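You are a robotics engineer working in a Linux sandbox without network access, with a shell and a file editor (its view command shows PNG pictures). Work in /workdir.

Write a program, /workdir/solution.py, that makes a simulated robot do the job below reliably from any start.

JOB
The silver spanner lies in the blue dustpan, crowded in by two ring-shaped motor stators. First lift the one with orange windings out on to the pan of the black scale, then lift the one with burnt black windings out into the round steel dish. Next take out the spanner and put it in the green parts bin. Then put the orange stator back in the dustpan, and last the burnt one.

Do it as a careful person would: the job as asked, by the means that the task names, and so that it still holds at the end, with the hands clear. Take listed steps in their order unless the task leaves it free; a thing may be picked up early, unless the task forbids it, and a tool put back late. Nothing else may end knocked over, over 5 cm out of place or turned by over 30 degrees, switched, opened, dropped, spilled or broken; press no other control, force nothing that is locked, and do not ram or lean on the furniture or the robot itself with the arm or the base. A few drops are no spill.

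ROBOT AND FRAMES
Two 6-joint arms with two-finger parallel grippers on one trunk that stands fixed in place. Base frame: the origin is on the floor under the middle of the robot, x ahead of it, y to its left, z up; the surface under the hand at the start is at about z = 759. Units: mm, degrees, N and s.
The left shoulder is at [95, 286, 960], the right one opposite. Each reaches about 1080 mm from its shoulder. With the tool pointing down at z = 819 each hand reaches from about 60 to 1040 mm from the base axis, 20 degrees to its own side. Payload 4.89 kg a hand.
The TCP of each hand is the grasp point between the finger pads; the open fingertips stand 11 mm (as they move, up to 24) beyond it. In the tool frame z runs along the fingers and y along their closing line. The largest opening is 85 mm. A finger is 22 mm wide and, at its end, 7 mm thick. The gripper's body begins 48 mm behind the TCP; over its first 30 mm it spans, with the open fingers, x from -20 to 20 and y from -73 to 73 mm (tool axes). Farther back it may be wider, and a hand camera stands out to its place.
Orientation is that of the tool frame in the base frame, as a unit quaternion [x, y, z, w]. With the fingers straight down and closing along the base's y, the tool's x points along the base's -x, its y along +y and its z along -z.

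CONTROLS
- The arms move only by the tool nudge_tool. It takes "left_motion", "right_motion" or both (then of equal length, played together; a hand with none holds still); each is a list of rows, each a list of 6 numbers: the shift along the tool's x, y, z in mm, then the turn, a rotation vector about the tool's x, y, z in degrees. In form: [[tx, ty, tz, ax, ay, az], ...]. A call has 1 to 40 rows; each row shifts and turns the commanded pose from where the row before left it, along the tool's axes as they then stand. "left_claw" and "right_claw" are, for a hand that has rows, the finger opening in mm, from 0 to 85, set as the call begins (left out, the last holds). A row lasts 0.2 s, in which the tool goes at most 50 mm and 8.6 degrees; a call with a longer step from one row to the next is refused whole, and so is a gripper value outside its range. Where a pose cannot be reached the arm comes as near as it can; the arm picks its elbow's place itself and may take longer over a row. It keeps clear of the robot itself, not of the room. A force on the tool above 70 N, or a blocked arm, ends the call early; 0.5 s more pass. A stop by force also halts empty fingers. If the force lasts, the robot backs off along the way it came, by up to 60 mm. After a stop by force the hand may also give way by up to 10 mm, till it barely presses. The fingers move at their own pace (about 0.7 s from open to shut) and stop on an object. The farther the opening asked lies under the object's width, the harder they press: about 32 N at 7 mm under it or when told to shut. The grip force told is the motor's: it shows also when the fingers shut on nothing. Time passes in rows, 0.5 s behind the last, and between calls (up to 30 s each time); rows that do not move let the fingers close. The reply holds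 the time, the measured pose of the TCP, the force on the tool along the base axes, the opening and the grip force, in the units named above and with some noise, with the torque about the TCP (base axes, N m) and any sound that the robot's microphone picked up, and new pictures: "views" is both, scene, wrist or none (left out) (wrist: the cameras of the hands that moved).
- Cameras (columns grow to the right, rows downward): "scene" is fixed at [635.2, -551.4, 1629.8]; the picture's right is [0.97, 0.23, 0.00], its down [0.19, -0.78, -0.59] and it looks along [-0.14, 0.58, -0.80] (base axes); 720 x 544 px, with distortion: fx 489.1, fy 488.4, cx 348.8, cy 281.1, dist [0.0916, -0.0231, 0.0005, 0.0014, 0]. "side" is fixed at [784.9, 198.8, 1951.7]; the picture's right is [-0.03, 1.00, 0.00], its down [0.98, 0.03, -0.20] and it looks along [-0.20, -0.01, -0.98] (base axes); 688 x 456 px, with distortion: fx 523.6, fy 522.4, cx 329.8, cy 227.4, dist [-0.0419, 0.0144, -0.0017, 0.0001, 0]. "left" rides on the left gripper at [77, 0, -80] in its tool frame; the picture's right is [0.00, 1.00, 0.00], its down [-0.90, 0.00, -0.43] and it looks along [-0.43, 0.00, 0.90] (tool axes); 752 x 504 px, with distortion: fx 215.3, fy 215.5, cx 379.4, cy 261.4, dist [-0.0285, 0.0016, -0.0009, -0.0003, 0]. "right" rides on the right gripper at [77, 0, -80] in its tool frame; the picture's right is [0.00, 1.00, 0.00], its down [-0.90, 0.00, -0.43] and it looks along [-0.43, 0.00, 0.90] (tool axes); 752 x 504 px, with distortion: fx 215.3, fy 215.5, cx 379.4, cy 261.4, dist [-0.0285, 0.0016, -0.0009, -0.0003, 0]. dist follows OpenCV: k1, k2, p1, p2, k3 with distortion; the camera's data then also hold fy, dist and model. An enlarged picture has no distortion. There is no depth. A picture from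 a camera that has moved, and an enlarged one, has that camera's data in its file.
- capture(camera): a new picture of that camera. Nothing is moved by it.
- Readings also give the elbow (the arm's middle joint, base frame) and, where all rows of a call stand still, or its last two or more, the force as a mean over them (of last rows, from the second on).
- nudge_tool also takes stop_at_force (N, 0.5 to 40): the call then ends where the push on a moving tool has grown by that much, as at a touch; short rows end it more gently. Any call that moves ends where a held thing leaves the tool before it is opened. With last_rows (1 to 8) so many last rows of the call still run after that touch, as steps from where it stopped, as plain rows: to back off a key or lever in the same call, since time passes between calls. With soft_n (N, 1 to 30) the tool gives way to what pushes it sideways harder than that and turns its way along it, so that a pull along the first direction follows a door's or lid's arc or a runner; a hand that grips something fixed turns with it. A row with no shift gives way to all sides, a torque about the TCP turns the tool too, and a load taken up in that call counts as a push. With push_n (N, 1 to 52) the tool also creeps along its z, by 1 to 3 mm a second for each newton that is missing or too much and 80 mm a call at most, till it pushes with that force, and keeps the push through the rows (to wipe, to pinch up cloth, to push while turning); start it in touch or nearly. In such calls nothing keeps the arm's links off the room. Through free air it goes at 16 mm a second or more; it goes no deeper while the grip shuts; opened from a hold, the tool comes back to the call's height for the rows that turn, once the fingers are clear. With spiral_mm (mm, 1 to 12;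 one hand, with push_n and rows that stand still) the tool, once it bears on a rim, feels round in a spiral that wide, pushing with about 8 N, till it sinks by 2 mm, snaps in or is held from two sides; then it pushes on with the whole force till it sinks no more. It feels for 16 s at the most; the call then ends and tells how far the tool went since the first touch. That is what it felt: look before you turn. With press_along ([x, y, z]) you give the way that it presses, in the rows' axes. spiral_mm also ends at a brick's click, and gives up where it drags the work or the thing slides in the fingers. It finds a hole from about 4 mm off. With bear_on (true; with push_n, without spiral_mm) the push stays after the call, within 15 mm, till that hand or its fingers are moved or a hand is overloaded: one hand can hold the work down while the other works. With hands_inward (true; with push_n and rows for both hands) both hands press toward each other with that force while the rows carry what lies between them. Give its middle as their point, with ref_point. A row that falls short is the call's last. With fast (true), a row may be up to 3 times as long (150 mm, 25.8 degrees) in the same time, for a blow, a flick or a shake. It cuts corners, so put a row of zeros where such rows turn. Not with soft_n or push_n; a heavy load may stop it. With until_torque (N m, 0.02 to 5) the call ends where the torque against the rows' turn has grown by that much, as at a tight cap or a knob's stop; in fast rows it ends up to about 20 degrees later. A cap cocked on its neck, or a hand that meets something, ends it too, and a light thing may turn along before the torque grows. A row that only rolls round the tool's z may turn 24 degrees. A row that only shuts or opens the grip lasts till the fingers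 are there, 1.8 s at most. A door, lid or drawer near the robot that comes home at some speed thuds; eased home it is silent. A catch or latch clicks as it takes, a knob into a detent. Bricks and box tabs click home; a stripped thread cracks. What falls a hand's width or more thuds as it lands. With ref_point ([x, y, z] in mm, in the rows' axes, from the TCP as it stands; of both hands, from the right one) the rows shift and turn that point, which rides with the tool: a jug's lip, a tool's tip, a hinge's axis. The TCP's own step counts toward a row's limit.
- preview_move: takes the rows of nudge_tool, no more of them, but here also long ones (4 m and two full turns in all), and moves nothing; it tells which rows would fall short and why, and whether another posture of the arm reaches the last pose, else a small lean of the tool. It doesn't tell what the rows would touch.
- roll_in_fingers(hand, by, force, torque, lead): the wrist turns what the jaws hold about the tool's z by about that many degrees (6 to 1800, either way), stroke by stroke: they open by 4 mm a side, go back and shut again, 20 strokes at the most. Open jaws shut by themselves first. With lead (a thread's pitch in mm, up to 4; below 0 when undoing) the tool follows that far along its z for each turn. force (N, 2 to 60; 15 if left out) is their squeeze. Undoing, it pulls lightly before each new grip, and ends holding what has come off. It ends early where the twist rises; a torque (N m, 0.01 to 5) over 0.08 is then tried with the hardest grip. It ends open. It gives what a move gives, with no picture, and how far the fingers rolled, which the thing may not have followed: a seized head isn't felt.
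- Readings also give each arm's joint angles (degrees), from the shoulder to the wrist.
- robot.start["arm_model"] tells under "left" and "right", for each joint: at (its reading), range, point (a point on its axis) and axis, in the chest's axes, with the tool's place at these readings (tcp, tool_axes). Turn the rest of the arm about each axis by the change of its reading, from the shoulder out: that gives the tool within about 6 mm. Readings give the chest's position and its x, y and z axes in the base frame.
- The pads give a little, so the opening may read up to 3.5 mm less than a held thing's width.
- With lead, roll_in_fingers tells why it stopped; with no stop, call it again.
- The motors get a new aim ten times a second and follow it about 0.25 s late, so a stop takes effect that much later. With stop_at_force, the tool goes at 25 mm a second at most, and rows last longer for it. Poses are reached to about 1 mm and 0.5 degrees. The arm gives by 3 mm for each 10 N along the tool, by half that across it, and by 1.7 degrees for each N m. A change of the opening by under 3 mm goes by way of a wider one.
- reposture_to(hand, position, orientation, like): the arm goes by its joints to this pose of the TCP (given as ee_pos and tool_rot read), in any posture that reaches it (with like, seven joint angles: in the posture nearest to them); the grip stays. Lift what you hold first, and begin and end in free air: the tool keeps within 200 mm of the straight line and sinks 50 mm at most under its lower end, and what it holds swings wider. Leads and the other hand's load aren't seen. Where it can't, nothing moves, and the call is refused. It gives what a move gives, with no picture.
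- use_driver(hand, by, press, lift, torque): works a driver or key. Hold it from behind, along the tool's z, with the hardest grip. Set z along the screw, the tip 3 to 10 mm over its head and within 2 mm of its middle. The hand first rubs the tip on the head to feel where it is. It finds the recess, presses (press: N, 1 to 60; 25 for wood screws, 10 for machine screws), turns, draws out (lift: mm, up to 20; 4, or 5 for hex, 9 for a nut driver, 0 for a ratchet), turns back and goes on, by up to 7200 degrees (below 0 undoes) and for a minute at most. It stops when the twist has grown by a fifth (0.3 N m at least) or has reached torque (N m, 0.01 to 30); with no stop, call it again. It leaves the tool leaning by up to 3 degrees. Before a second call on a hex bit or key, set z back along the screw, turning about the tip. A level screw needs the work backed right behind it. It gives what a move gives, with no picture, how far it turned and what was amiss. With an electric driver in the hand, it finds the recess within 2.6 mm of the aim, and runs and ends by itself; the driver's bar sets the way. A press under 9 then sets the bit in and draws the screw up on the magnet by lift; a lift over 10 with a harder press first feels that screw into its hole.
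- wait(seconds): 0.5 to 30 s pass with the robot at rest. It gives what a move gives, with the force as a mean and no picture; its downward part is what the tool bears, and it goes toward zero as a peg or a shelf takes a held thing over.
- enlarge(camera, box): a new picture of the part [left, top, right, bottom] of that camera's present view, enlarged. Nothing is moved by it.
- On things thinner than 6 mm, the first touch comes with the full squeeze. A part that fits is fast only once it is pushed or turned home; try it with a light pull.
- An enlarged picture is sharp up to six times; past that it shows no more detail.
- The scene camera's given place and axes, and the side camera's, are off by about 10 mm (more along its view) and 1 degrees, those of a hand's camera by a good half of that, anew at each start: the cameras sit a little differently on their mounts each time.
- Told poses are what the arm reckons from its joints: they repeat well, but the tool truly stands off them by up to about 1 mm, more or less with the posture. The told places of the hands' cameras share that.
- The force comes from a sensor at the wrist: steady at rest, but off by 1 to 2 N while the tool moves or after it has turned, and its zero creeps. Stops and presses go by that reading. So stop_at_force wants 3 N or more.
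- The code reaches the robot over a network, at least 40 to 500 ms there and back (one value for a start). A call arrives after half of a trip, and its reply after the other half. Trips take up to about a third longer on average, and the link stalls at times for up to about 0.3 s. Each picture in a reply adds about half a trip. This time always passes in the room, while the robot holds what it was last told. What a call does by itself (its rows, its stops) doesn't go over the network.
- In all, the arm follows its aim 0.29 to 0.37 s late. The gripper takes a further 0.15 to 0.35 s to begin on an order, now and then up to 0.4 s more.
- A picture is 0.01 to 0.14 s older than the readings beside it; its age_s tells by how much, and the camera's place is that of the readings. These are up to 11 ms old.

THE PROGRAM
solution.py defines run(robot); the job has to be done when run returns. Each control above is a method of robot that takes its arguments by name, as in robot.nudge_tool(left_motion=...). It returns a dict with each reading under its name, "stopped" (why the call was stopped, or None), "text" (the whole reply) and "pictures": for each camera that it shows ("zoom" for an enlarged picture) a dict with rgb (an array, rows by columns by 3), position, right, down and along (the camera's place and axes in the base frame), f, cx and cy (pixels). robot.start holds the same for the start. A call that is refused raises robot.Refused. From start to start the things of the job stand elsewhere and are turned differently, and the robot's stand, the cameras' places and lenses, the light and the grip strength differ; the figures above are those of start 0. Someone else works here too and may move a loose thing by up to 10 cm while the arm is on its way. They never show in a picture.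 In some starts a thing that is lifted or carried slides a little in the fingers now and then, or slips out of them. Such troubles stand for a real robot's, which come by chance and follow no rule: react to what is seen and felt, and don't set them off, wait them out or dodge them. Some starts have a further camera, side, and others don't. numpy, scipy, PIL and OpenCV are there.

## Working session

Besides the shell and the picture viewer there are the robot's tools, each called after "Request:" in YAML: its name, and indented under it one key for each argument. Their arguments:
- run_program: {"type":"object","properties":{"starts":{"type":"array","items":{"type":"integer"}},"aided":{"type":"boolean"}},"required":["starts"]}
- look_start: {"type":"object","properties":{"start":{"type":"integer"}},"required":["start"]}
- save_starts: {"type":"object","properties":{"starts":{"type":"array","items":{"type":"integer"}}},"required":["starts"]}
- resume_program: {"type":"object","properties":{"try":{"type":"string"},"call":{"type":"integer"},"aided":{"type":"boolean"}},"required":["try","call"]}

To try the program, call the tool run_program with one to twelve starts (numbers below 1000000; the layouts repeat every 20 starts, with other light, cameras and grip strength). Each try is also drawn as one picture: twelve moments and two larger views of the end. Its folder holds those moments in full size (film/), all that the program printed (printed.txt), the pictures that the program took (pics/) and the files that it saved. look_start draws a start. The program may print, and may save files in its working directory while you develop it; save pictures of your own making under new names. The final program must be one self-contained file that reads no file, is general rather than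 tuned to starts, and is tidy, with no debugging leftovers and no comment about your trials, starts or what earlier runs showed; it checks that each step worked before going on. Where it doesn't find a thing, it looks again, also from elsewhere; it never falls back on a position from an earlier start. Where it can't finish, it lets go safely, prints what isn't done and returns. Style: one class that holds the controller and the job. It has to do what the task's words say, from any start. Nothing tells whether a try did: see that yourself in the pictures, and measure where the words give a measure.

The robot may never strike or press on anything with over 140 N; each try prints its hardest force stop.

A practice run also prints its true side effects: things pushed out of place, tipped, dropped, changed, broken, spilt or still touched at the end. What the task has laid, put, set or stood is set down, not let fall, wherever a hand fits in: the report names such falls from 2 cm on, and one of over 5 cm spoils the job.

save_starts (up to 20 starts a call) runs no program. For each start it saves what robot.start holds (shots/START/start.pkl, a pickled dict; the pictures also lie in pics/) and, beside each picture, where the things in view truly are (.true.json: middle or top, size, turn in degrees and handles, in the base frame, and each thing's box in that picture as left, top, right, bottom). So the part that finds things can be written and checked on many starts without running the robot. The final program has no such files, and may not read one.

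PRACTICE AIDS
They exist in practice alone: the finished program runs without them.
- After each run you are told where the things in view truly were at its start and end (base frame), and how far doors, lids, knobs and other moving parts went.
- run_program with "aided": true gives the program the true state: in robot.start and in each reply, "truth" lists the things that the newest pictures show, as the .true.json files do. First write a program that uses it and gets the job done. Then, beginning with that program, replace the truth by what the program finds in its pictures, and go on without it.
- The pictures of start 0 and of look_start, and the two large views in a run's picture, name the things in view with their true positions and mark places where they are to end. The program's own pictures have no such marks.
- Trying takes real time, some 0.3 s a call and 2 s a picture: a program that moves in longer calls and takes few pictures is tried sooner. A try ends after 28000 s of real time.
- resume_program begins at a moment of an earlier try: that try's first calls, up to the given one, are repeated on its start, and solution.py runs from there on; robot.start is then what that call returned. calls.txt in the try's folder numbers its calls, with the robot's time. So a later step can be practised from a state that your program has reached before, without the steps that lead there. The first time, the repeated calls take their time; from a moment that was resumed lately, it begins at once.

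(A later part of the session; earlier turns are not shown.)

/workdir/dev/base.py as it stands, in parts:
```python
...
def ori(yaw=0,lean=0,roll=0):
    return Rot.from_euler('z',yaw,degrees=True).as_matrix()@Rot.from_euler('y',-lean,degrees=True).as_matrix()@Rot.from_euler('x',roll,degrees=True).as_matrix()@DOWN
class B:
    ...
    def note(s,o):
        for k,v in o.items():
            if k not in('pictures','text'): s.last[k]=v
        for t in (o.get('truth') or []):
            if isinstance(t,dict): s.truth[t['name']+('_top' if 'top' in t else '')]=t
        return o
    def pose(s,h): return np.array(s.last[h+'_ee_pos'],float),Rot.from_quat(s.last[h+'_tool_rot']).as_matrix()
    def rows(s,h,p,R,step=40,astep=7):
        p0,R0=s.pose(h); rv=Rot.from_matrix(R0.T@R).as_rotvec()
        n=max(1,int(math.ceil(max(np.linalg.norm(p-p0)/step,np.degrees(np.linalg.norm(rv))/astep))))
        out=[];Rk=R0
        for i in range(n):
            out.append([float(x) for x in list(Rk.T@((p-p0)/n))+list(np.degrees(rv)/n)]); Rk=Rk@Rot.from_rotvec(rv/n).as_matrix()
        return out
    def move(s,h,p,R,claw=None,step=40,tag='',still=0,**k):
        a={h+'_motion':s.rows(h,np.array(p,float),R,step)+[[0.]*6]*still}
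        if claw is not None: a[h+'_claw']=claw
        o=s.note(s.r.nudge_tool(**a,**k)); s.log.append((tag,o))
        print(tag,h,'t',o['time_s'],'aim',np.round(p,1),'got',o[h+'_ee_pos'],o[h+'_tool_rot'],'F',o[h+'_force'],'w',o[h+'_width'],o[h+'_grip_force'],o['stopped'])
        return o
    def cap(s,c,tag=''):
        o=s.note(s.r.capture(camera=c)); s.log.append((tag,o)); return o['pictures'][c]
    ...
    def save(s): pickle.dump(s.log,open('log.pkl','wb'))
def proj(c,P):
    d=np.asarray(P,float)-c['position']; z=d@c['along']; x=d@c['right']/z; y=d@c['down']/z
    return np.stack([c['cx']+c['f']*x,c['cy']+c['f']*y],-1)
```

View /workdir/view/a.png

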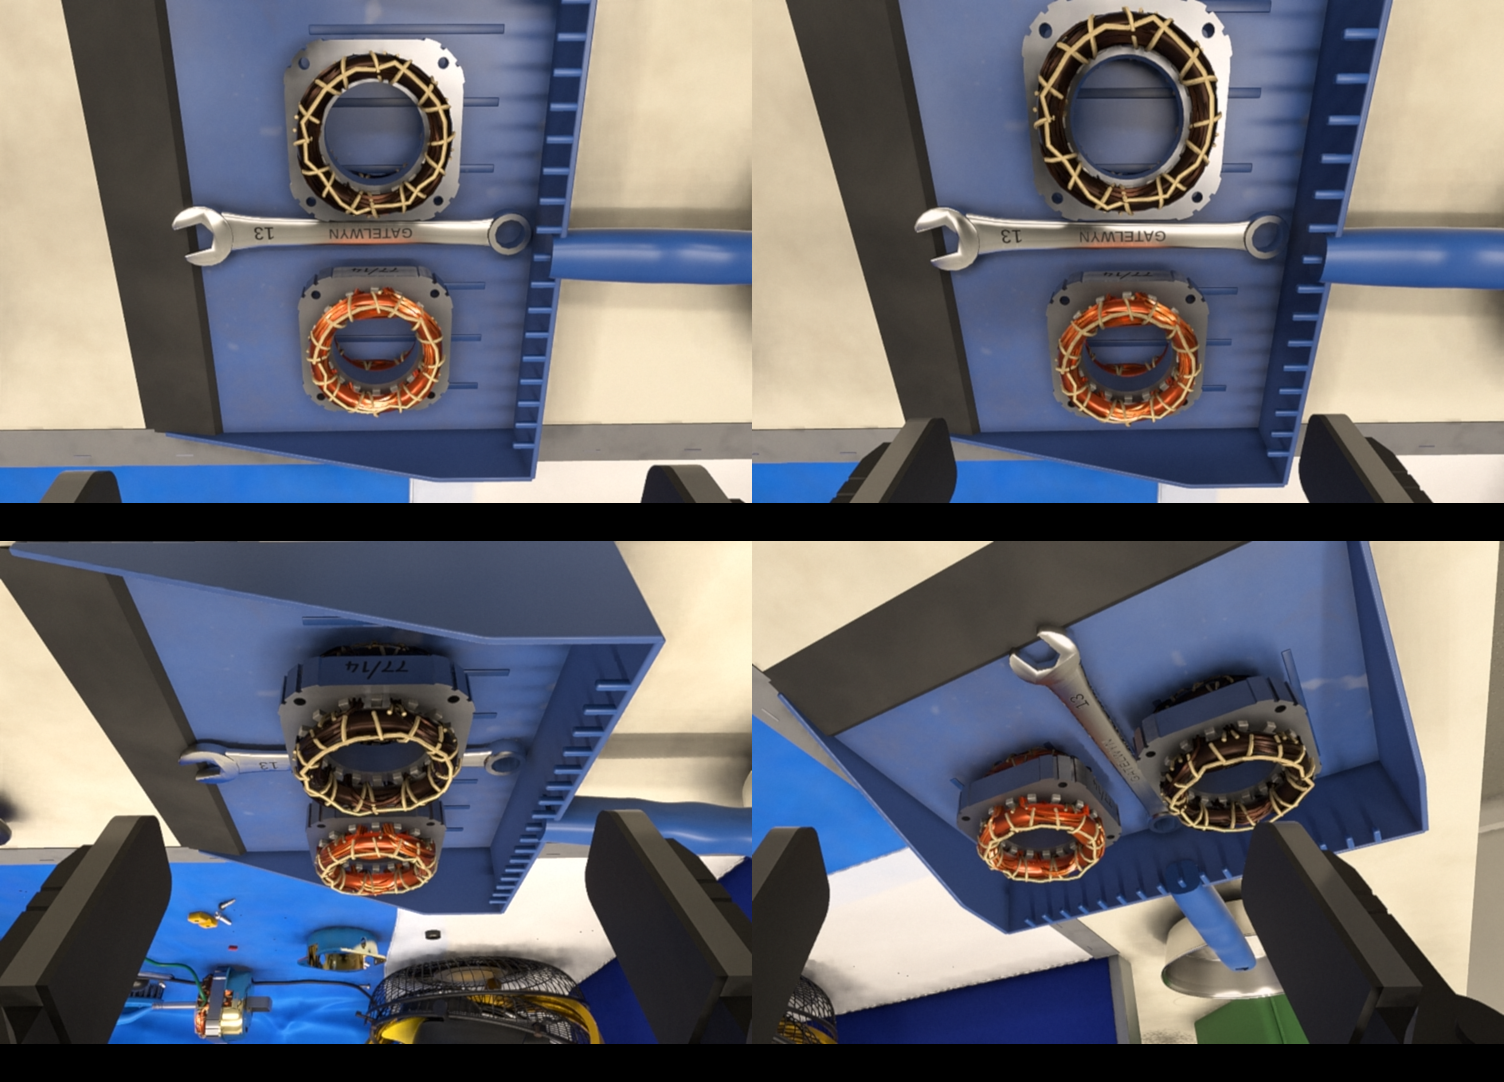

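View /workdir/view/b.png

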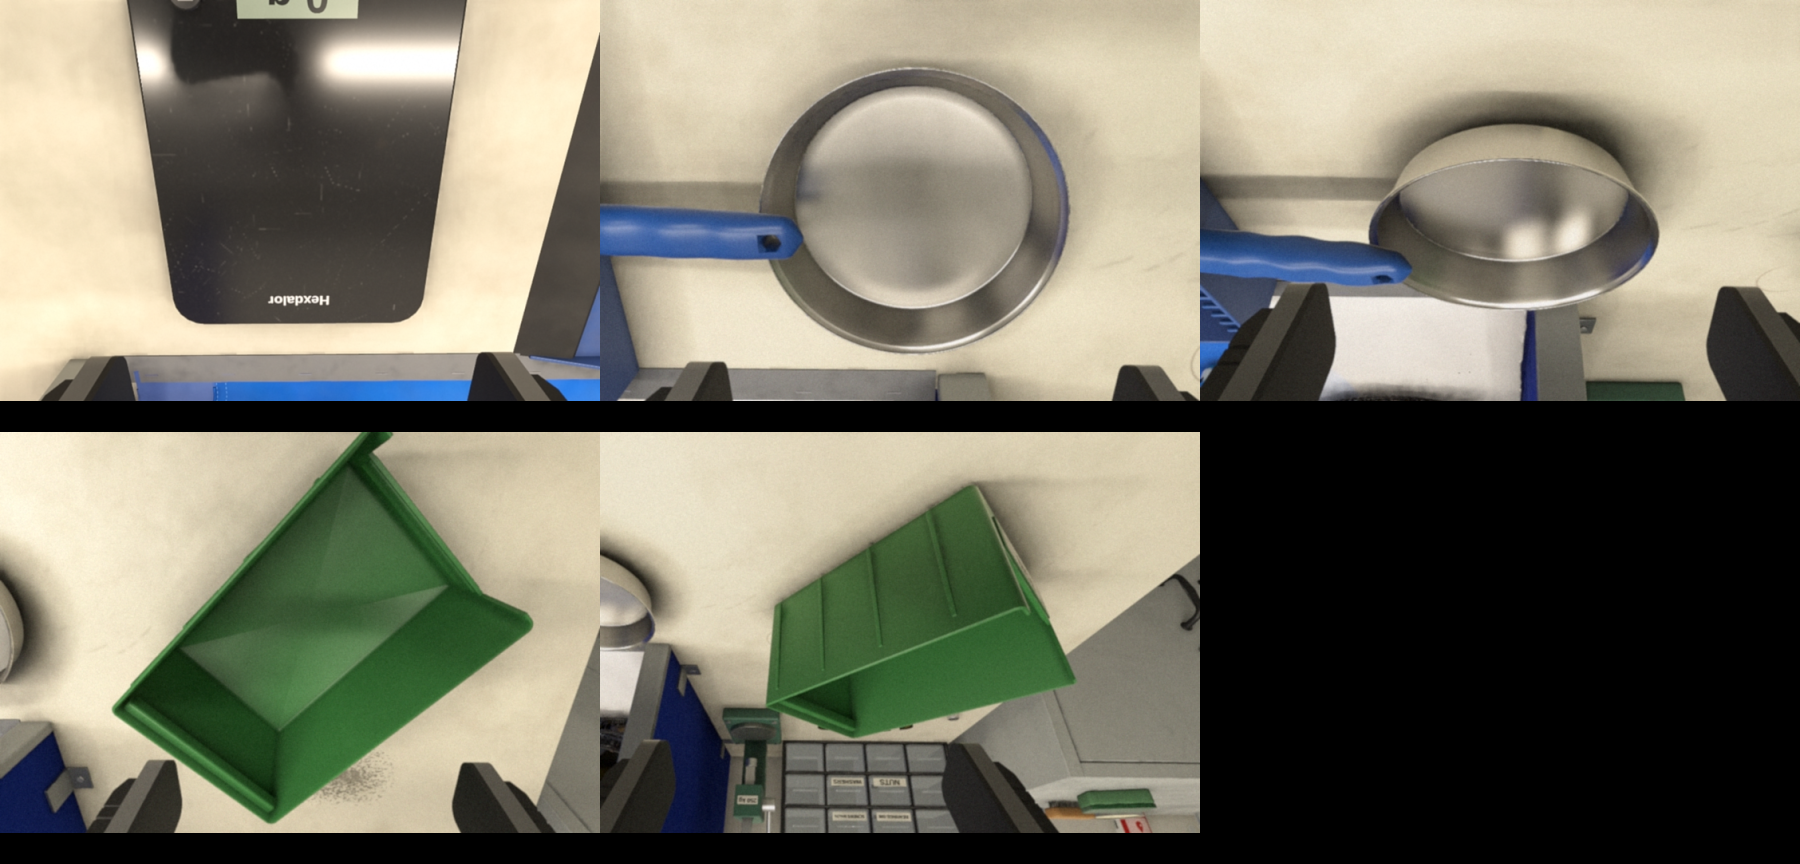

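```bash
cd /workdir; cat dev/base.py > solution.py; cat >> solution.py <<'E'
def wrap(a,p): return (a+p/2)%p-p/2
def run(robot):
    b=B(robot); T=b.truth
    def st(n): t=T[n]; print('   TRUE',n,t.get('centre',t.get('top')),t['yaw'],t.get('tilt'),t.get('foot_top_z')); return np.array(t.get('centre',t.get('top'))),t['yaw']
    def mv(h,p,R,**k):
        o=b.move(h,p,R,**k)
        for key in o:
            if 'sound' in key or 'heard' in key: print('   SOUND',o[key])
        return o
    def park(h):
        p,R=b.pose(h); mv(h,[p[0],p[1],max(p[2],960)],R,tag='up')
        p,R=b.pose(h); mv(h,[min(p[0],560),p[1],1000],ori(0),tag='back')
        mv(h,[480,-430 if h=='right' else 520,1080],ori(0),tag='park')
    def pick(h,n,yaw0,lean=0):
        for a in range(4):
            c,y=st(n); sp=n=='spanner'
            yaw=yaw0+wrap(y-yaw0,180 if sp else 90); R=ori(yaw,lean)
            p,_=b.pose(h)
            if p[2]<900: mv(h,[p[0],p[1],900],b.pose(h)[1],tag='rise')
            mv(h,[c[0],c[1],900],R,claw=40 if sp else 85,tag='hover',still=2,views='wrist')
            c2,y2=st(n)
            if np.linalg.norm(c2-c)>2: print('   MOVED'); continue
            mv(h,[c[0],c[1],c[2]+55],R,tag='near',still=2,views='wrist')
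            c2,y2=st(n)
            if np.linalg.norm(c2-c)>2: print('   MOVED'); continue
            if sp:
                mv(h,[c[0],c[1],c[2]+10],R,tag='touch',step=4,stop_at_force=4)
                p,_=b.pose(h); mv(h,p+[0,0,3],R,tag='ease',still=2)
            else: mv(h,[c[0],c[1],c[2]+1],R,tag='down',step=5,stop_at_force=6)
            p,_=b.pose(h)
            o=robot.nudge_tool(**{h+'_motion':[[0]*6]*3,h+'_claw':0},views='wrist'); b.note(o); b.log.append(('shut',o)); print('shut',o['time_s'],o[h+'_ee_pos'],o[h+'_width'],o[h+'_grip_force'],o[h+'_mean force']); st(n)
            o=mv(h,p+[0,0,15],R,tag='lift',step=8,still=3,views='wrist'); print('   mean',o.get(h+'_mean force'),o[h+'_moment']); st(n)
            if o[h+'_width']>5 and not o['stopped']: return R
            mv(h,p+[0,0,40],R,claw=85,tag='fail')
    def carry(h,n,pts):
        for p,R in pts:
            o=mv(h,p,R,tag='carry',step=25,views='wrist'); st(n)
            if o['stopped'] or o[h+'_width']<5:
                print('   LOST',o['text'][-400:]); b.note(robot.wait(seconds=1.5)); b.cap('side'); b.cap('scene'); b.cap(h); st(n); return False
        return True
    def put(h,n,xy,z,R,opening):
        o=mv(h,[xy[0],xy[1],z+22],R,tag='low',step=12,still=2)
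        if not o['stopped']: o=mv(h,[xy[0],xy[1],z-18],R,tag='set',step=3,stop_at_force=4,views='wrist'); st(n)
        p,_=b.pose(h)
        o=robot.nudge_tool(**{h+'_motion':[[0]*6]*3,h+'_claw':opening}); b.note(o)
        mv(h,[p[0],p[1],930],R,tag='off',step=20,views='wrist'); st(n)
    def transfer(h,n,dest,zc,yaw0,yaw1,zput,lean=0):
        for a in range(3):
            R=pick(h,n,yaw0,lean)
            if R is None: return
            p,_=b.pose(h); xy=dest(); R1=ori(yaw1(),lean)
            pts=[([p[0],p[1],zc],R)]
            if n=='spanner': pts+=[([min(p[0],xy[0])-40,xy[1]-200,zc],ori(90)),([min(p[0],xy[0])-40,xy[1]-100,zc],ori((90+yaw1())/2))]
            if not carry(h,n,pts+[([xy[0],xy[1],zc],R1)]): continue
            xy2=dest()
            if np.linalg.norm(xy2-xy)>2:
                print('   DEST MOVED'); R1=ori(yaw1(),lean)
                if not carry(h,n,[([xy2[0],xy2[1],zc],R1)]): continue
            put(h,n,xy2,zput,R1,35 if n=='spanner' else 85); return
    park('left')
    O,Bu='rewound stator','burnt stator'
    transfer('right',O,lambda:st('scrap scale pan_top')[0],830,0,lambda:0,802,lean=8)
    park('right')
    def dish(): return st('dish_top')[0]+[0,4,0]
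    over=np.linalg.norm(dish()-st('dustpan_top')[0])<280
    transfer('left',Bu,dish,865,0,lambda:90 if over else 0,787)
    def byaw(): return wrap(T['box for tested parts']['yaw']+90-45,180)+45
    transfer('left','spanner',lambda:st('box for tested parts')[0],930,90,byaw,787)
    park('left')
    transfer('right',O,lambda:st('dustpan_top')[0]+[50,0,0],830,0,lambda:0,787,lean=8)
    park('right')
    transfer('left',Bu,lambda:st('dustpan_top')[0]+[-50,0,0],865,90 if over else 0,lambda:0,787)
    park('left')
    b.save()
E
```

```text
(no output)
```

Request:
run_program:
  starts: [0]
  aided: true

```text
start 0: the program ran to its end; ended at 163 s after 73 calls; force stops 0; side effects: none; picture: runs/003_start0/film.png
truly, at the start (base frame, mm): rewound stator middle [702.0, 34.0, 786.0], turned -90.0 degrees; scrap scale pan top [640.0, -266.0, 777.0], turned -90.0 degrees; burnt stator middle [602.0, 34.0, 786.0], turned -90.0 degrees; dish top [652.0, 294.0, 773.0], turned -90.0 degrees; spanner middle [652.0, 24.0, 768.0], turned -90.0 degrees; box for tested parts middle [658.0, 620.0, 821.0], turned -135.0 degrees; dustpan top [652.0, 34.0, 764.0], turned -90.0 degrees; steel parts dish middle [652.0, 294.0, 780.0], turned -90.0 degrees; dustpan middle [652.0, 72.0, 791.0], turned -90.0 degrees; scrap scale middle [622.0, -266.0, 768.0], turned -90.0 degrees; scrap scale tare button middle [536.0, -321.0, 778.0], slid to -0.0 (shut 0.0, open 2.0)
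truly, at the end (base frame, mm): rewound stator middle [703.0, 33.0, 786.0], turned -90.0 degrees; scrap scale pan top [640.0, -266.0, 777.0], turned -90.0 degrees; burnt stator middle [603.0, 32.0, 786.0], turned -90.0 degrees; dish top [652.0, 294.0, 773.0], turned -90.0 degrees; spanner middle [658.0, 617.0, 767.0], turned 136.0 degrees; box for tested parts middle [658.0, 620.0, 821.0], turned -135.0 degrees; dustpan top [652.0, 34.0, 764.0], turned -90.0 degrees; scrap scale tare button middle [536.0, -321.0, 778.0], slid to -0.0 (shut 0.0, open 2.0); scrap scale middle [622.0, -266.0, 768.0], turned -90.0 degrees; steel parts dish middle [652.0, 294.0, 780.0], turned -90.0 degrees
truly, parts that move: scrap scale tare button slides from 0 (shut) to 2 (open) mm: -0 at the start, -0 to -0 on the way, -0 at the end; left front guard clip turns from 0 (shut) to 90 (open) degrees: 90 at the start, 90 to 90 on the way, 90 at the end
0, 796.0] 0.0 0 [773.0, 819.0]
hover left t 135.2 aim [652. 297. 900.] got [651.7, 296.7, 899.4] [-0.706, 0.708, 0.002, -0.001] F [4.0, -7.1, 1.9] w 85.2 0.1 None
   TRUE burnt stator [652.0, 297.0, 796.0] 0.0 0 [773.0, 819.0]
near left t 136.8 aim [652. 297. 851.] got [651.9, 296.8, 851.8] [-0.707, 0.708, 0.0, 0.003] F [4.3, -7.2, 1.7] w 85.2 0.2 None
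   TRUE burnt stator [652.0, 297.0, 796.0] 0.0 0 [773.0, 819.0]
down left t 139.9 aim [652. 297. 797.] got [652.1, 296.9, 796.6] [0.709, -0.705, 0.003, 0.0] F [0.3, 0.2, -0.6] w 85.2 0.1 None
shut 141.7 [652.3, 296.9, 796.6] 73.2 31.6 [-0.08, 0.19, -0.76]
   TRUE burnt stator [652.0, 297.0, 796.0] 0.0 0 [773.0, 819.0]
lift left t 143.7 aim [652.1 296.9 811.6] got [651.9, 297.1, 811.1] [-0.706, 0.708, -0.003, 0.001] F [-0.7, 0.0, -4.9] w 73.2 31.7 None
   mean [-0.46, 0.28, -4.63] [0.0, -0.11, 0.0]
   TRUE burnt stator [652.0, 297.0, 811.0] -1.0 0 [787.0, 834.0]
   TRUE dustpan_top [652.0, 34.0, 764.0] -90.0 None None
carry left t 145.1 aim [651.9 297.1 865. ] got [652.2, 297.1, 865.7] [-0.706, 0.708, 0.003, 0.001] F [-0.7, 0.7, -4.2] w 73.2 31.4 None
   TRUE burnt stator [652.0, 297.0, 865.0] -1.0 1 [842.0, 889.0]
carry left t 148.6 aim [602.  34. 865.] got [603.0, 33.6, 865.5] [-0.005, 1.0, -0.002, -0.002] F [-2.7, 5.2, -5.3] w 73.2 32.0 None
   TRUE burnt stator [604.0, 32.0, 860.0] -90.0 1 [837.0, 884.0]
   TRUE dustpan_top [652.0, 34.0, 764.0] -90.0 None None
low left t 150.9 aim [602.  34. 809.] got [602.0, 34.1, 808.6] [0.004, 1.0, -0.001, 0.001] F [-2.4, 4.5, -4.5] w 73.2 31.2 None
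set left t 153.3 aim [602.  34. 769.] got [602.5, 33.7, 791.1] [-0.001, 1.0, -0.001, 0.001] F [-0.3, 0.3, -2.8] w 73.2 31.6 stopped in row 9 (left hand): the force on the tool changed by as much as was asked; the commanded pose now lies on the row's line, as far along as the tool got
   TRUE burnt stator [603.0, 33.0, 786.0] -90.0 0 [763.0, 809.0]
off left t 157.4 aim [602.5  33.7 930. ] got [602.0, 34.0, 929.3] [-0.001, 1.0, 0.003, 0.002] F [0.5, 1.0, -1.4] w 85.2 0.1 None
   TRUE burnt stator [603.0, 32.0, 786.0] -90.0 0 [762.0, 809.0]
up left t 158.5 aim [602.  34. 960.] got [602.4, 33.8, 960.2] [-0.001, 1.0, 0.003, 0.002] F [-0.5, 0.6, -0.3] w 85.2 0.2 None
back left t 159.7 aim [ 560.    33.8 1000. ] got [559.6, 33.4, 999.9] [0.003, 1.0, 0.002, -0.003] F [-0.2, 0.3, -1.1] w 85.2 0.1 None
park left t 163.0 aim [ 480  520 1080] got [479.8, 520.2, 1077.7] [-0.001, 1.0, -0.004, -0.001] F [-0.4, -0.3, -0.7] w 85.2 0.1 None
```

```bash
cd /workdir; cut -c1-175 runs/003_start0/printed.txt | grep -v '_top' | sed -n 4,75p
```

```text
   TRUE rewound stator [702.0, 34.0, 786.0] -90.0 0 [762.0, 809.0]
hover right t 7.8 aim [702.  34. 900.] got [702.0, 33.7, 899.4] [0.0, 0.998, -0.002, 0.068] F [0.1, -0.6, -0.4] w 85.2 0.1 None
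   TRUE rewound stator [702.0, 34.0, 786.0] -90.0 0 [762.0, 809.0]
near right t 9.5 aim [702.  34. 841.] got [702.1, 34.0, 841.6] [0.0, 0.997, 0.004, 0.073] F [0.1, -0.9, 0.1] w 85.2 0.0 None
   TRUE rewound stator [702.0, 34.0, 786.0] -90.0 0 [762.0, 809.0]
down right t 12.5 aim [702.  34. 787.] got [702.1, 34.5, 787.0] [0.0, 0.998, -0.002, 0.068] F [-0.1, 0.0, -0.2] w 85.2 0.0 None
shut 14.5 [702.2, 34.4, 787.2] 73.2 31.9 [-0.08, -0.04, 0.16]
   TRUE rewound stator [702.0, 34.0, 786.0] -90.0 1 [762.0, 809.0]
lift right t 16.4 aim [702.1  34.5 802. ] got [702.2, 34.6, 801.7] [0.0, 0.998, -0.001, 0.069] F [0.2, 0.1, -3.9] w 73.2 31.6 None
   mean [0.18, 0.03, -3.75] [0.0, 0.02, -0.01]
   TRUE rewound stator [702.0, 34.0, 800.0] -90.0 1 [777.0, 824.0]
carry right t 17.7 aim [702.2  34.6 830. ] got [701.9, 34.6, 830.1] [0.0, 0.998, -0.001, 0.068] F [0.1, 0.0, -4.2] w 73.2 32.2 None
   TRUE rewound stator [702.0, 34.0, 829.0] -90.0 1 [805.0, 852.0]
carry right t 21.2 aim [ 640. -266.  830.] got [639.7, -266.0, 829.0] [-0.001, 0.997, 0.002, 0.072] F [0.5, 0.3, -3.6] w 73.2 31.6 None
   TRUE rewound stator [639.0, -266.0, 828.0] -90.0 0 [804.0, 851.0]
low right t 22.6 aim [ 640. -266.  824.] got [640.7, -265.7, 823.7] [-0.001, 0.997, 0.002, 0.072] F [0.4, 0.1, -3.6] w 73.2 31.4 None
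set right t 25.3 aim [ 640. -266.  784.] got [640.1, -266.3, 801.6] [0.003, 0.998, -0.002, 0.069] F [0.1, 0.1, -2.3] w 73.2 31.7 stopped in row 10 (right hand): the force on t
   TRUE rewound stator [640.0, -266.0, 800.0] -90.0 1 [777.0, 824.0]
off right t 29.4 aim [ 640.1 -266.3  930. ] got [639.4, -265.7, 930.1] [-0.002, 0.998, -0.001, 0.07] F [-0.2, -0.3, -0.4] w 85.2 0.0 None
   TRUE rewound stator [640.0, -266.0, 800.0] -90.0 0 [777.0, 823.0]
up right t 30.5 aim [ 639.4 -265.7  960. ] got [639.3, -265.8, 959.9] [-0.002, 0.998, -0.001, 0.07] F [0.1, -0.5, -0.1] w 85.2 0.1 None
back right t 31.9 aim [ 560.  -265.8 1000. ] got [560.2, -265.9, 999.7] [0.003, 1.0, 0.002, 0.001] F [-0.4, 0.6, -0.4] w 85.2 0.0 None
park right t 33.8 aim [ 480 -430 1080] got [480.7, -430.3, 1081.0] [-0.002, 1.0, 0.001, 0.0] F [-0.4, 0.6, -0.3] w 85.2 0.1 None
   TRUE burnt stator [602.0, 34.0, 786.0] -90.0 0 [762.0, 809.0]
hover left t 37.7 aim [602.  34. 900.] got [601.4, 34.1, 898.9] [0.003, 1.0, 0.001, 0.0] F [0.1, -0.2, 0.8] w 85.2 0.1 None
   TRUE burnt stator [602.0, 34.0, 786.0] -90.0 0 [762.0, 809.0]
near left t 39.4 aim [602.  34. 841.] got [602.1, 33.8, 842.0] [-0.001, 1.0, 0.0, 0.001] F [-0.1, 0.0, 0.6] w 85.2 0.0 None
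   TRUE burnt stator [602.0, 34.0, 786.0] -90.0 0 [762.0, 809.0]
down left t 42.7 aim [602.  34. 787.] got [602.2, 33.6, 786.5] [-0.001, 1.0, 0.0, 0.001] F [0.7, -0.4, 0.7] w 85.2 0.0 None
shut 44.7 [602.2, 33.9, 786.7] 72.8 32.3 [0.29, 0.37, 0.68]
   TRUE burnt stator [602.0, 33.0, 786.0] -90.0 0 [762.0, 809.0]
lift left t 46.6 aim [602.2  33.6 801.5] got [602.1, 33.3, 801.3] [-0.001, 1.0, -0.003, -0.003] F [0.6, 0.0, -3.3] w 72.8 31.9 None
   mean [0.22, 0.22, -3.6] [-0.01, 0.08, -0.01]
   TRUE burnt stator [602.0, 32.0, 800.0] -90.0 1 [776.0, 824.0]
carry left t 48.0 aim [602.1  33.3 865. ] got [602.5, 33.8, 864.9] [-0.002, 1.0, -0.002, 0.001] F [0.0, 0.1, -3.9] w 72.8 32.1 None
   TRUE burnt stator [602.0, 33.0, 864.0] -90.0 1 [840.0, 887.0]
carry left t 51.5 aim [652. 298. 865.] got [652.9, 297.5, 866.2] [-0.706, 0.708, 0.004, 0.002] F [3.2, -4.5, -3.0] w 72.8 31.3 None
   TRUE burnt stator [653.0, 297.0, 865.0] 0.0 1 [841.0, 889.0]
low left t 53.8 aim [652. 298. 809.] got [652.3, 297.6, 809.0] [-0.705, 0.709, -0.004, 0.001] F [2.5, -4.1, -2.4] w 72.8 31.5 None
set left t 55.8 aim [652. 298. 769.] got [651.9, 297.7, 797.5] [-0.705, 0.709, -0.002, 0.0] F [0.2, -0.5, -3.1] w 72.8 31.7 stopped in row 7 (left hand): the force on the tool
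   TRUE burnt stator [652.0, 297.0, 796.0] 0.0 1 [773.0, 820.0]
off left t 59.8 aim [651.9 297.7 930. ] got [652.6, 297.9, 930.2] [0.708, -0.706, -0.002, 0.0] F [0.4, 0.1, -0.5] w 85.2 0.1 None
   TRUE burnt stator [652.0, 297.0, 796.0] 0.0 0 [773.0, 819.0]
   TRUE spanner [652.0, 24.0, 768.0] -90.0 1 [762.0, 774.0]
hover left t 62.5 aim [652.  24. 900.] got [651.9, 23.9, 900.3] [0.709, -0.705, -0.001, 0.002] F [0.0, -0.3, -0.2] w 40.3 0.0 None
   TRUE spanner [652.0, 24.0, 768.0] -90.0 1 [762.0, 774.0]
near left t 64.2 aim [652.  24. 823.] got [652.3, 23.8, 823.1] [-0.706, 0.708, -0.002, 0.002] F [0.4, 0.2, 0.6] w 40.3 0.0 None
   TRUE spanner [652.0, 24.0, 768.0] -90.0 1 [762.0, 774.0]
touch left t 67.4 aim [652.  24. 778.] got [652.8, 23.7, 785.6] [-0.706, 0.708, 0.0, -0.002] F [-1.1, -0.2, 0.8] w 40.3 0.1 stopped in row 12 (left hand): the force on the too
ease left t 68.8 aim [652.8  23.7 788.6] got [652.7, 23.8, 788.8] [-0.706, 0.708, -0.002, 0.002] F [-0.1, -0.4, -0.7] w 40.3 0.0 None
shut 71.2 [652.6, 23.8, 788.7] 13.6 32.5 [-0.4, -0.07, -0.43]
   TRUE spanner [653.0, 24.0, 768.0] -90.0 1 [762.0, 774.0]
lift left t 73.1 aim [652.7  23.8 803.8] got [652.5, 24.1, 803.6] [0.709, -0.705, -0.001, 0.002] F [0.4, 0.1, -1.3] w 13.6 32.2 None
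   mean [0.04, -0.28, -1.45] [-0.03, 0.05, -0.01]
   TRUE spanner [653.0, 24.0, 783.0] -89.0 1 [777.0, 789.0]
   TRUE box for tested parts [658.0, 620.0, 821.0] -135.0 0 [759.0, 884.0]
carry left t 75.1 aim [652.5  24.1 930. ] got [652.6, 23.9, 929.7] [-0.706, 0.708, 0.002, 0.001] F [0.2, 0.0, -1.6] w 13.6 31.4 None
   TRUE spanner [653.0, 24.0, 909.0] -90.0 1 [903.0, 915.0]
carry left t 79.2 aim [612.5 420.  930. ] got [612.1, 420.5, 929.4] [-0.707, 0.708, -0.001, 0.0] F [-0.8, -0.8, -1.6] w 13.6 31.7 None
   TRUE spanner [613.0, 421.0, 909.0] -90.0 1 [903.0, 915.0]
carry left t 82.1 aim [612.5 520.  930. ] got [612.8, 519.8, 930.2] [-0.196, 0.981, -0.001, 0.0] F [-2.0, 2.7, -2.7] w 13.6 31.4 None
   TRUE spanner [615.0, 518.0, 909.0] -157.0 1 [904.0, 915.0]
carry left t 85.0 aim [658. 620. 930.] got [657.9, 620.7, 930.4] [0.383, 0.924, 0.001, 0.004] F [-4.1, 7.2, -3.4] w 13.6 32.3 None
   TRUE spanner [659.0, 618.0, 910.0] 136.0 1 [904.0, 915.0]
   TRUE box for tested parts [658.0, 620.0, 821.0] -135.0 0 [759.0, 884.0]
low left t 88.5 aim [658. 620. 809.] got [656.7, 619.6, 809.7] [0.382, 0.924, -0.001, 0.002] F [-3.9, 6.7, -2.7] w 13.6 31.8 None
set left t 91.1 aim [658. 620. 769.] got [657.8, 619.8, 787.5] [0.383, 0.924, -0.001, -0.001] F [-0.1, -0.5, 1.1] w 13.6 31.9 stopped in row 10 (left hand): the force on the t
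   TRUE spanner [659.0, 617.0, 767.0] 136.0 0 [762.0, 772.0]
off left t 95.4 aim [657.8 619.8 930. ] got [657.8, 619.6, 930.0] [0.383, 0.924, -0.001, 0.0] F [-0.3, -0.4, 0.1] w 34.7 0.1 None
   TRUE spanner [658.0, 617.0, 767.0] 136.0 1 [761.0, 772.0]
up left t 96.5 aim [657.8 619.6 960. ] got [658.2, 618.8, 960.0] [0.382, 0.924, -0.001, 0.0] F [0.0, 0.1, -0.3] w 34.7 0.1 None
back left t 98.6 aim [ 560.   618.8 1000. ] got [560.7, 619.5, 1000.0] [0.002, 1.0, 0.002, 0.001] F [1.5, -2.5, -0.1] w 34.7 0.1 None
```

View /workdir/runs/003_start0/film.png

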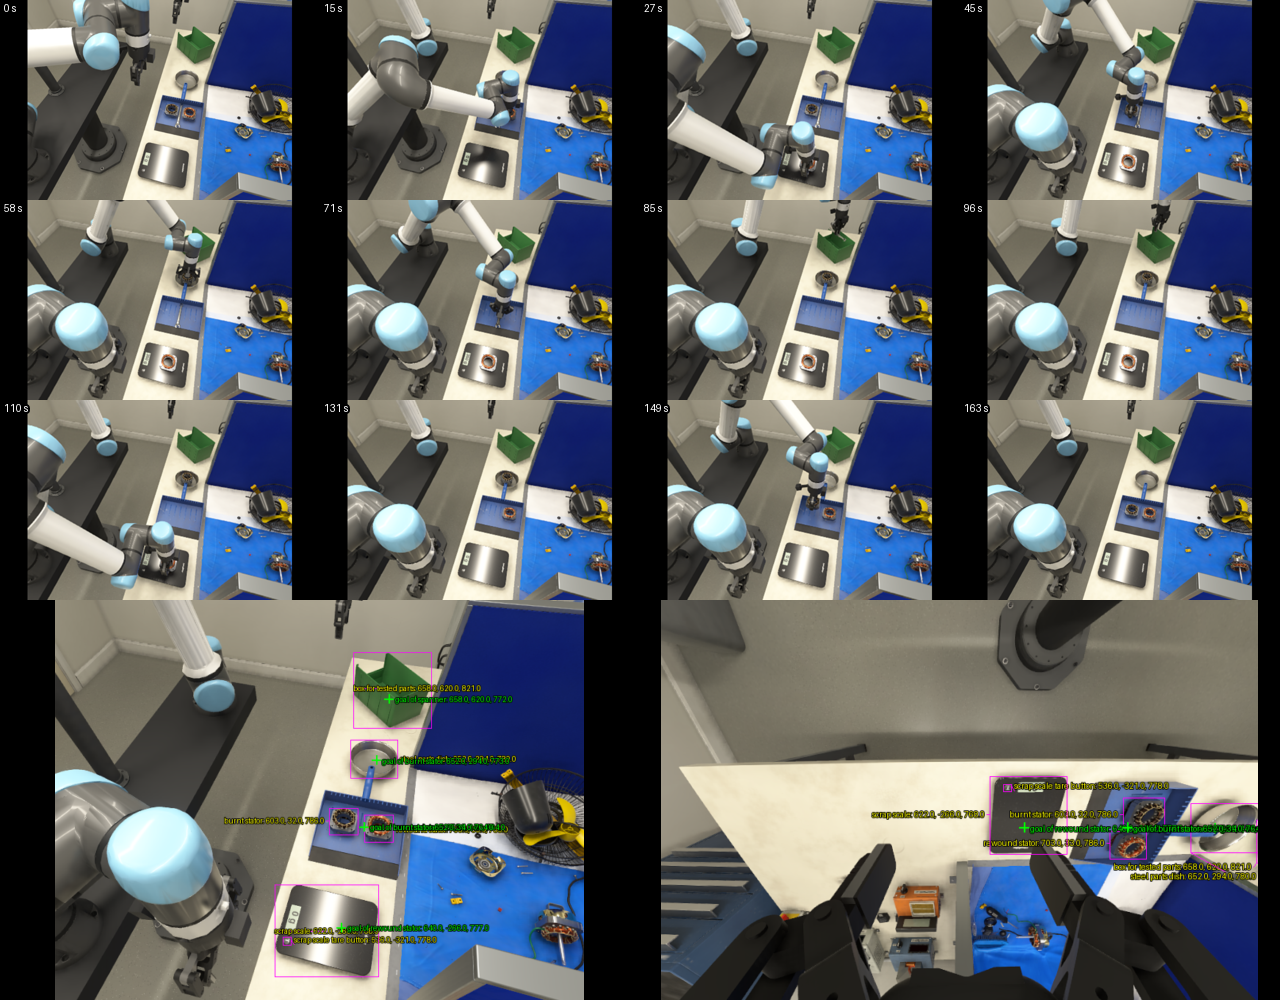

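```bash
cd /workdir; cat dev/base.py > solution.py; cat >> solution.py <<'E'
def wrap(a,p): return (a+p/2)%p-p/2
def run(robot):
    b=B(robot); T=b.truth
    try: job(robot,b,T)
    finally: b.save()
def job(robot,b,T):
    seen={}
    note0=b.note
    def note(o):
        note0(o)
        for n in ['rewound stator','burnt stator','spanner','dish_top','dustpan_top','scrap scale pan_top','box for tested parts']:
            if n in T:
                c=np.array(T[n].get('centre',T[n].get('top')))
                if n in seen and np.linalg.norm(seen[n]-c)>3 and n!=seen.get('held'): print('   EVENT moved',n,seen[n],'->',c,T[n]['yaw'],T[n].get('tilt'),'t',o['time_s'])
                seen[n]=c
        return o
    b.note=note
    def st(n): t=T[n]; print('   TRUE',n,t.get('centre',t.get('top')),t['yaw'],t.get('tilt'),t.get('foot_top_z')); return np.array(t.get('centre',t.get('top'))),t['yaw']
    def mv(h,p,R,**k):
        o=b.move(h,p,R,**k)
        for key in o:
            if 'sound' in key or 'heard' in key: print('   SOUND',o[key])
        return o
    def zoom(h,P,half,tag):
        p,R=b.pose(h); c=dict(position=p+R@[77,0,-80],right=R@[0,1,0],down=R@[-.903,0,-.43],along=R@[-.43,0,.903],f=215.3,cx=379.4,cy=261.4)
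        u=proj(c,P); u=np.clip(u,[half,half*.67],[752-half,504-half*.67])
        b.zoom(h,[u[0]-half,u[1]-half*.67,u[0]+half,u[1]+half*.67],tag)
    def park(h):
        p,R=b.pose(h)
        mv(h,[min(p[0],560),p[1],max(p[2],960)],ori(0),tag='back')
        mv(h,[480,-430 if h=='right' else 520,1080],ori(0),tag='park')
    def pick(h,n,yaw0,lean=0):
        for a in range(4):
            c,y=st(n); sp=n=='spanner'
            yaw=yaw0+wrap(y-yaw0,180 if sp else 90); R=ori(yaw,lean)
            p,_=b.pose(h)
            if p[2]<900: mv(h,[p[0],p[1],900],b.pose(h)[1],tag='rise')
            mv(h,[c[0]-10,c[1]+(-60 if h=='right' or c[1]>pan[1]+150 else 60),c[2]+150],R,claw=85,tag='lookA',still=2)
            zoom(h,c,150,'A '+n)
            c2,y2=st(n)
            if np.linalg.norm(c2-c)>2: print('   MOVED'); continue
            mv(h,[c[0],c[1],c[2]+70],R,claw=40 if sp else 85,tag='near',still=2)
            zoom(h,c,190,'B '+n)
            c2,y2=st(n)
            if np.linalg.norm(c2-c)>2: print('   MOVED'); continue
            mv(h,[c[0],c[1],c[2]+42],R,tag='near2')
            if sp:
                mv(h,[c[0],c[1],c[2]+10],R,tag='touch',step=4,stop_at_force=4)
                p,_=b.pose(h); mv(h,p+[0,0,3],R,tag='ease',still=2)
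            else: mv(h,[c[0],c[1],c[2]+1],R,tag='down',step=5,stop_at_force=6)
            p,_=b.pose(h); seen['held']=n
            o=robot.nudge_tool(**{h+'_motion':[[0]*6]*3,h+'_claw':0}); b.note(o); b.log.append(('shut',o)); print('shut',o['time_s'],o[h+'_ee_pos'],o[h+'_width'],o[h+'_grip_force'],o[h+'_mean force']); st(n)
            o=mv(h,p+[0,0,15],R,tag='lift',step=8,still=3,views='wrist'); print('   mean',o.get(h+'_mean force'),o[h+'_moment']); st(n)
            if o[h+'_width']>5 and not o['stopped']: return R
            print('   EVENT no grip',o['stopped'])
            mv(h,p+[0,0,40],R,claw=85,tag='fail')
    def lost(h,n,o):
        print('   EVENT LOST',n,o['stopped'],o[h+'_ee_pos'],o[h+'_width']); b.note(robot.wait(seconds=1.5)); b.cap('scene','lost'); b.cap(h,'lost'); st(n); t=T[n]; print('   EVENT lies',t['centre'],t['yaw'],t['tilt'],t['foot_top_z'])
    def carry(h,n,pts):
        for i,(p,R) in enumerate(pts):
            o=mv(h,p,R,tag='carry',step=25,**({'views':'wrist','still':2} if i==len(pts)-1 else {})); c,_=st(n)
            if o['stopped'] or o[h+'_width']<5: lost(h,n,o); return False
        print('   EVENT inhand',n,np.round(b.pose(h)[1].T@(c-b.pose(h)[0]),0),T[n]['tilt'])
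        return True
    def put(h,n,xy,z,R,opening):
        o=mv(h,[xy[0],xy[1],z+22],R,tag='low',step=12,still=2)
        if not o['stopped']: o=mv(h,[xy[0],xy[1],z-18],R,tag='set',step=3,stop_at_force=4); st(n)
        if o[h+'_width']<5 or (o['stopped'] and 'as was asked' not in o['stopped']): lost(h,n,o)
        p,_=b.pose(h)
        o=robot.nudge_tool(**{h+'_motion':[[0]*6]*3,h+'_claw':opening}); b.note(o)
        mv(h,[p[0],p[1],930],R,tag='off',step=20,still=2); zoom(h,[p[0],p[1],780],190,'C '+n); st(n); seen['held']=None
    def transfer(h,n,dest,zc,yaw0,yaw1,zput,lean=0):
        for a in range(3):
            R=pick(h,n,yaw0,lean)
            if R is None: return
            p,_=b.pose(h); xy=dest(); R1=ori(yaw1(),lean)
            pts=[([p[0],p[1],zc],R)]
            if n=='spanner': pts+=[([min(p[0],xy[0])-60,xy[1]-200,zc],ori(90)),([min(p[0],xy[0])-60,xy[1]-80,zc],ori((90+yaw1())/2))]
            if not carry(h,n,pts+[([xy[0],xy[1],zc],R1)]): continue
            xy2=dest()
            if np.linalg.norm(xy2-xy)>2:
                print('   DEST MOVED'); R1=ori(yaw1(),lean)
                if not carry(h,n,[([xy2[0],xy2[1],zc],R1)]): continue
            put(h,n,xy2,zput,R1,35 if n=='spanner' else 85); return
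    pan=st('dustpan_top')[0]
    for k,(dr,dl) in enumerate([(([-90,-200,1010],(0,0,0)),([-90,300,1010],(0,0,0))),
                  (([-110,-260,960],(45,20,0)),([-110,160,960],(45,20,0))),
                  (([-110,-60,960],(-45,20,0)),([-130,400,990],(-45,20,0))),
                  (([-30,-100,960],(0,-10,0)),([-60,420,1020],(0,-10,0)))]):
        P={'right':np.array([pan[0]+dr[0][0],pan[1]+dr[0][1],dr[0][2]]),'left':np.array([pan[0]+dl[0][0],pan[1]+dl[0][1],dl[0][2]])}
        rr=b.rows('right',P['right'],ori(*dr[1])); rl=b.rows('left',P['left'],ori(*dl[1])); n=max(len(rr),len(rl))+2
        o=robot.nudge_tool(right_motion=rr+[[0]*6]*(n-len(rr)),left_motion=rl+[[0]*6]*(n-len(rl)),views='wrist'); b.note(o); b.log.append((f'cal{k}',o)); print('cal',o['stopped'],o['right_ee_pos'],o['left_ee_pos'])
    park('left')
    O,Bu='rewound stator','burnt stator'
    transfer('right',O,lambda:st('scrap scale pan_top')[0],835,0,lambda:0,802,lean=8)
    park('right')
    def dish(): return st('dish_top')[0]+[0,4,0]
    over=np.linalg.norm(dish()-st('dustpan_top')[0])<280
    transfer('left',Bu,dish,865,0,lambda:90 if over else 0,797)
    def byaw(): return wrap(T['box for tested parts']['yaw']+90-45,180)+45
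    transfer('left','spanner',lambda:st('box for tested parts')[0],930,90,byaw,787)
    park('left')
    transfer('right',O,lambda:st('dustpan_top')[0]+[50,0,0],835,0,lambda:0,787,lean=8)
    park('right')
    transfer('left',Bu,lambda:st('dustpan_top')[0]+[-50,0,0],865,90 if over else 0,lambda:0,787)
    park('left')
E
cp solution.py dev/aided1.py
```

```text
(no output)
```

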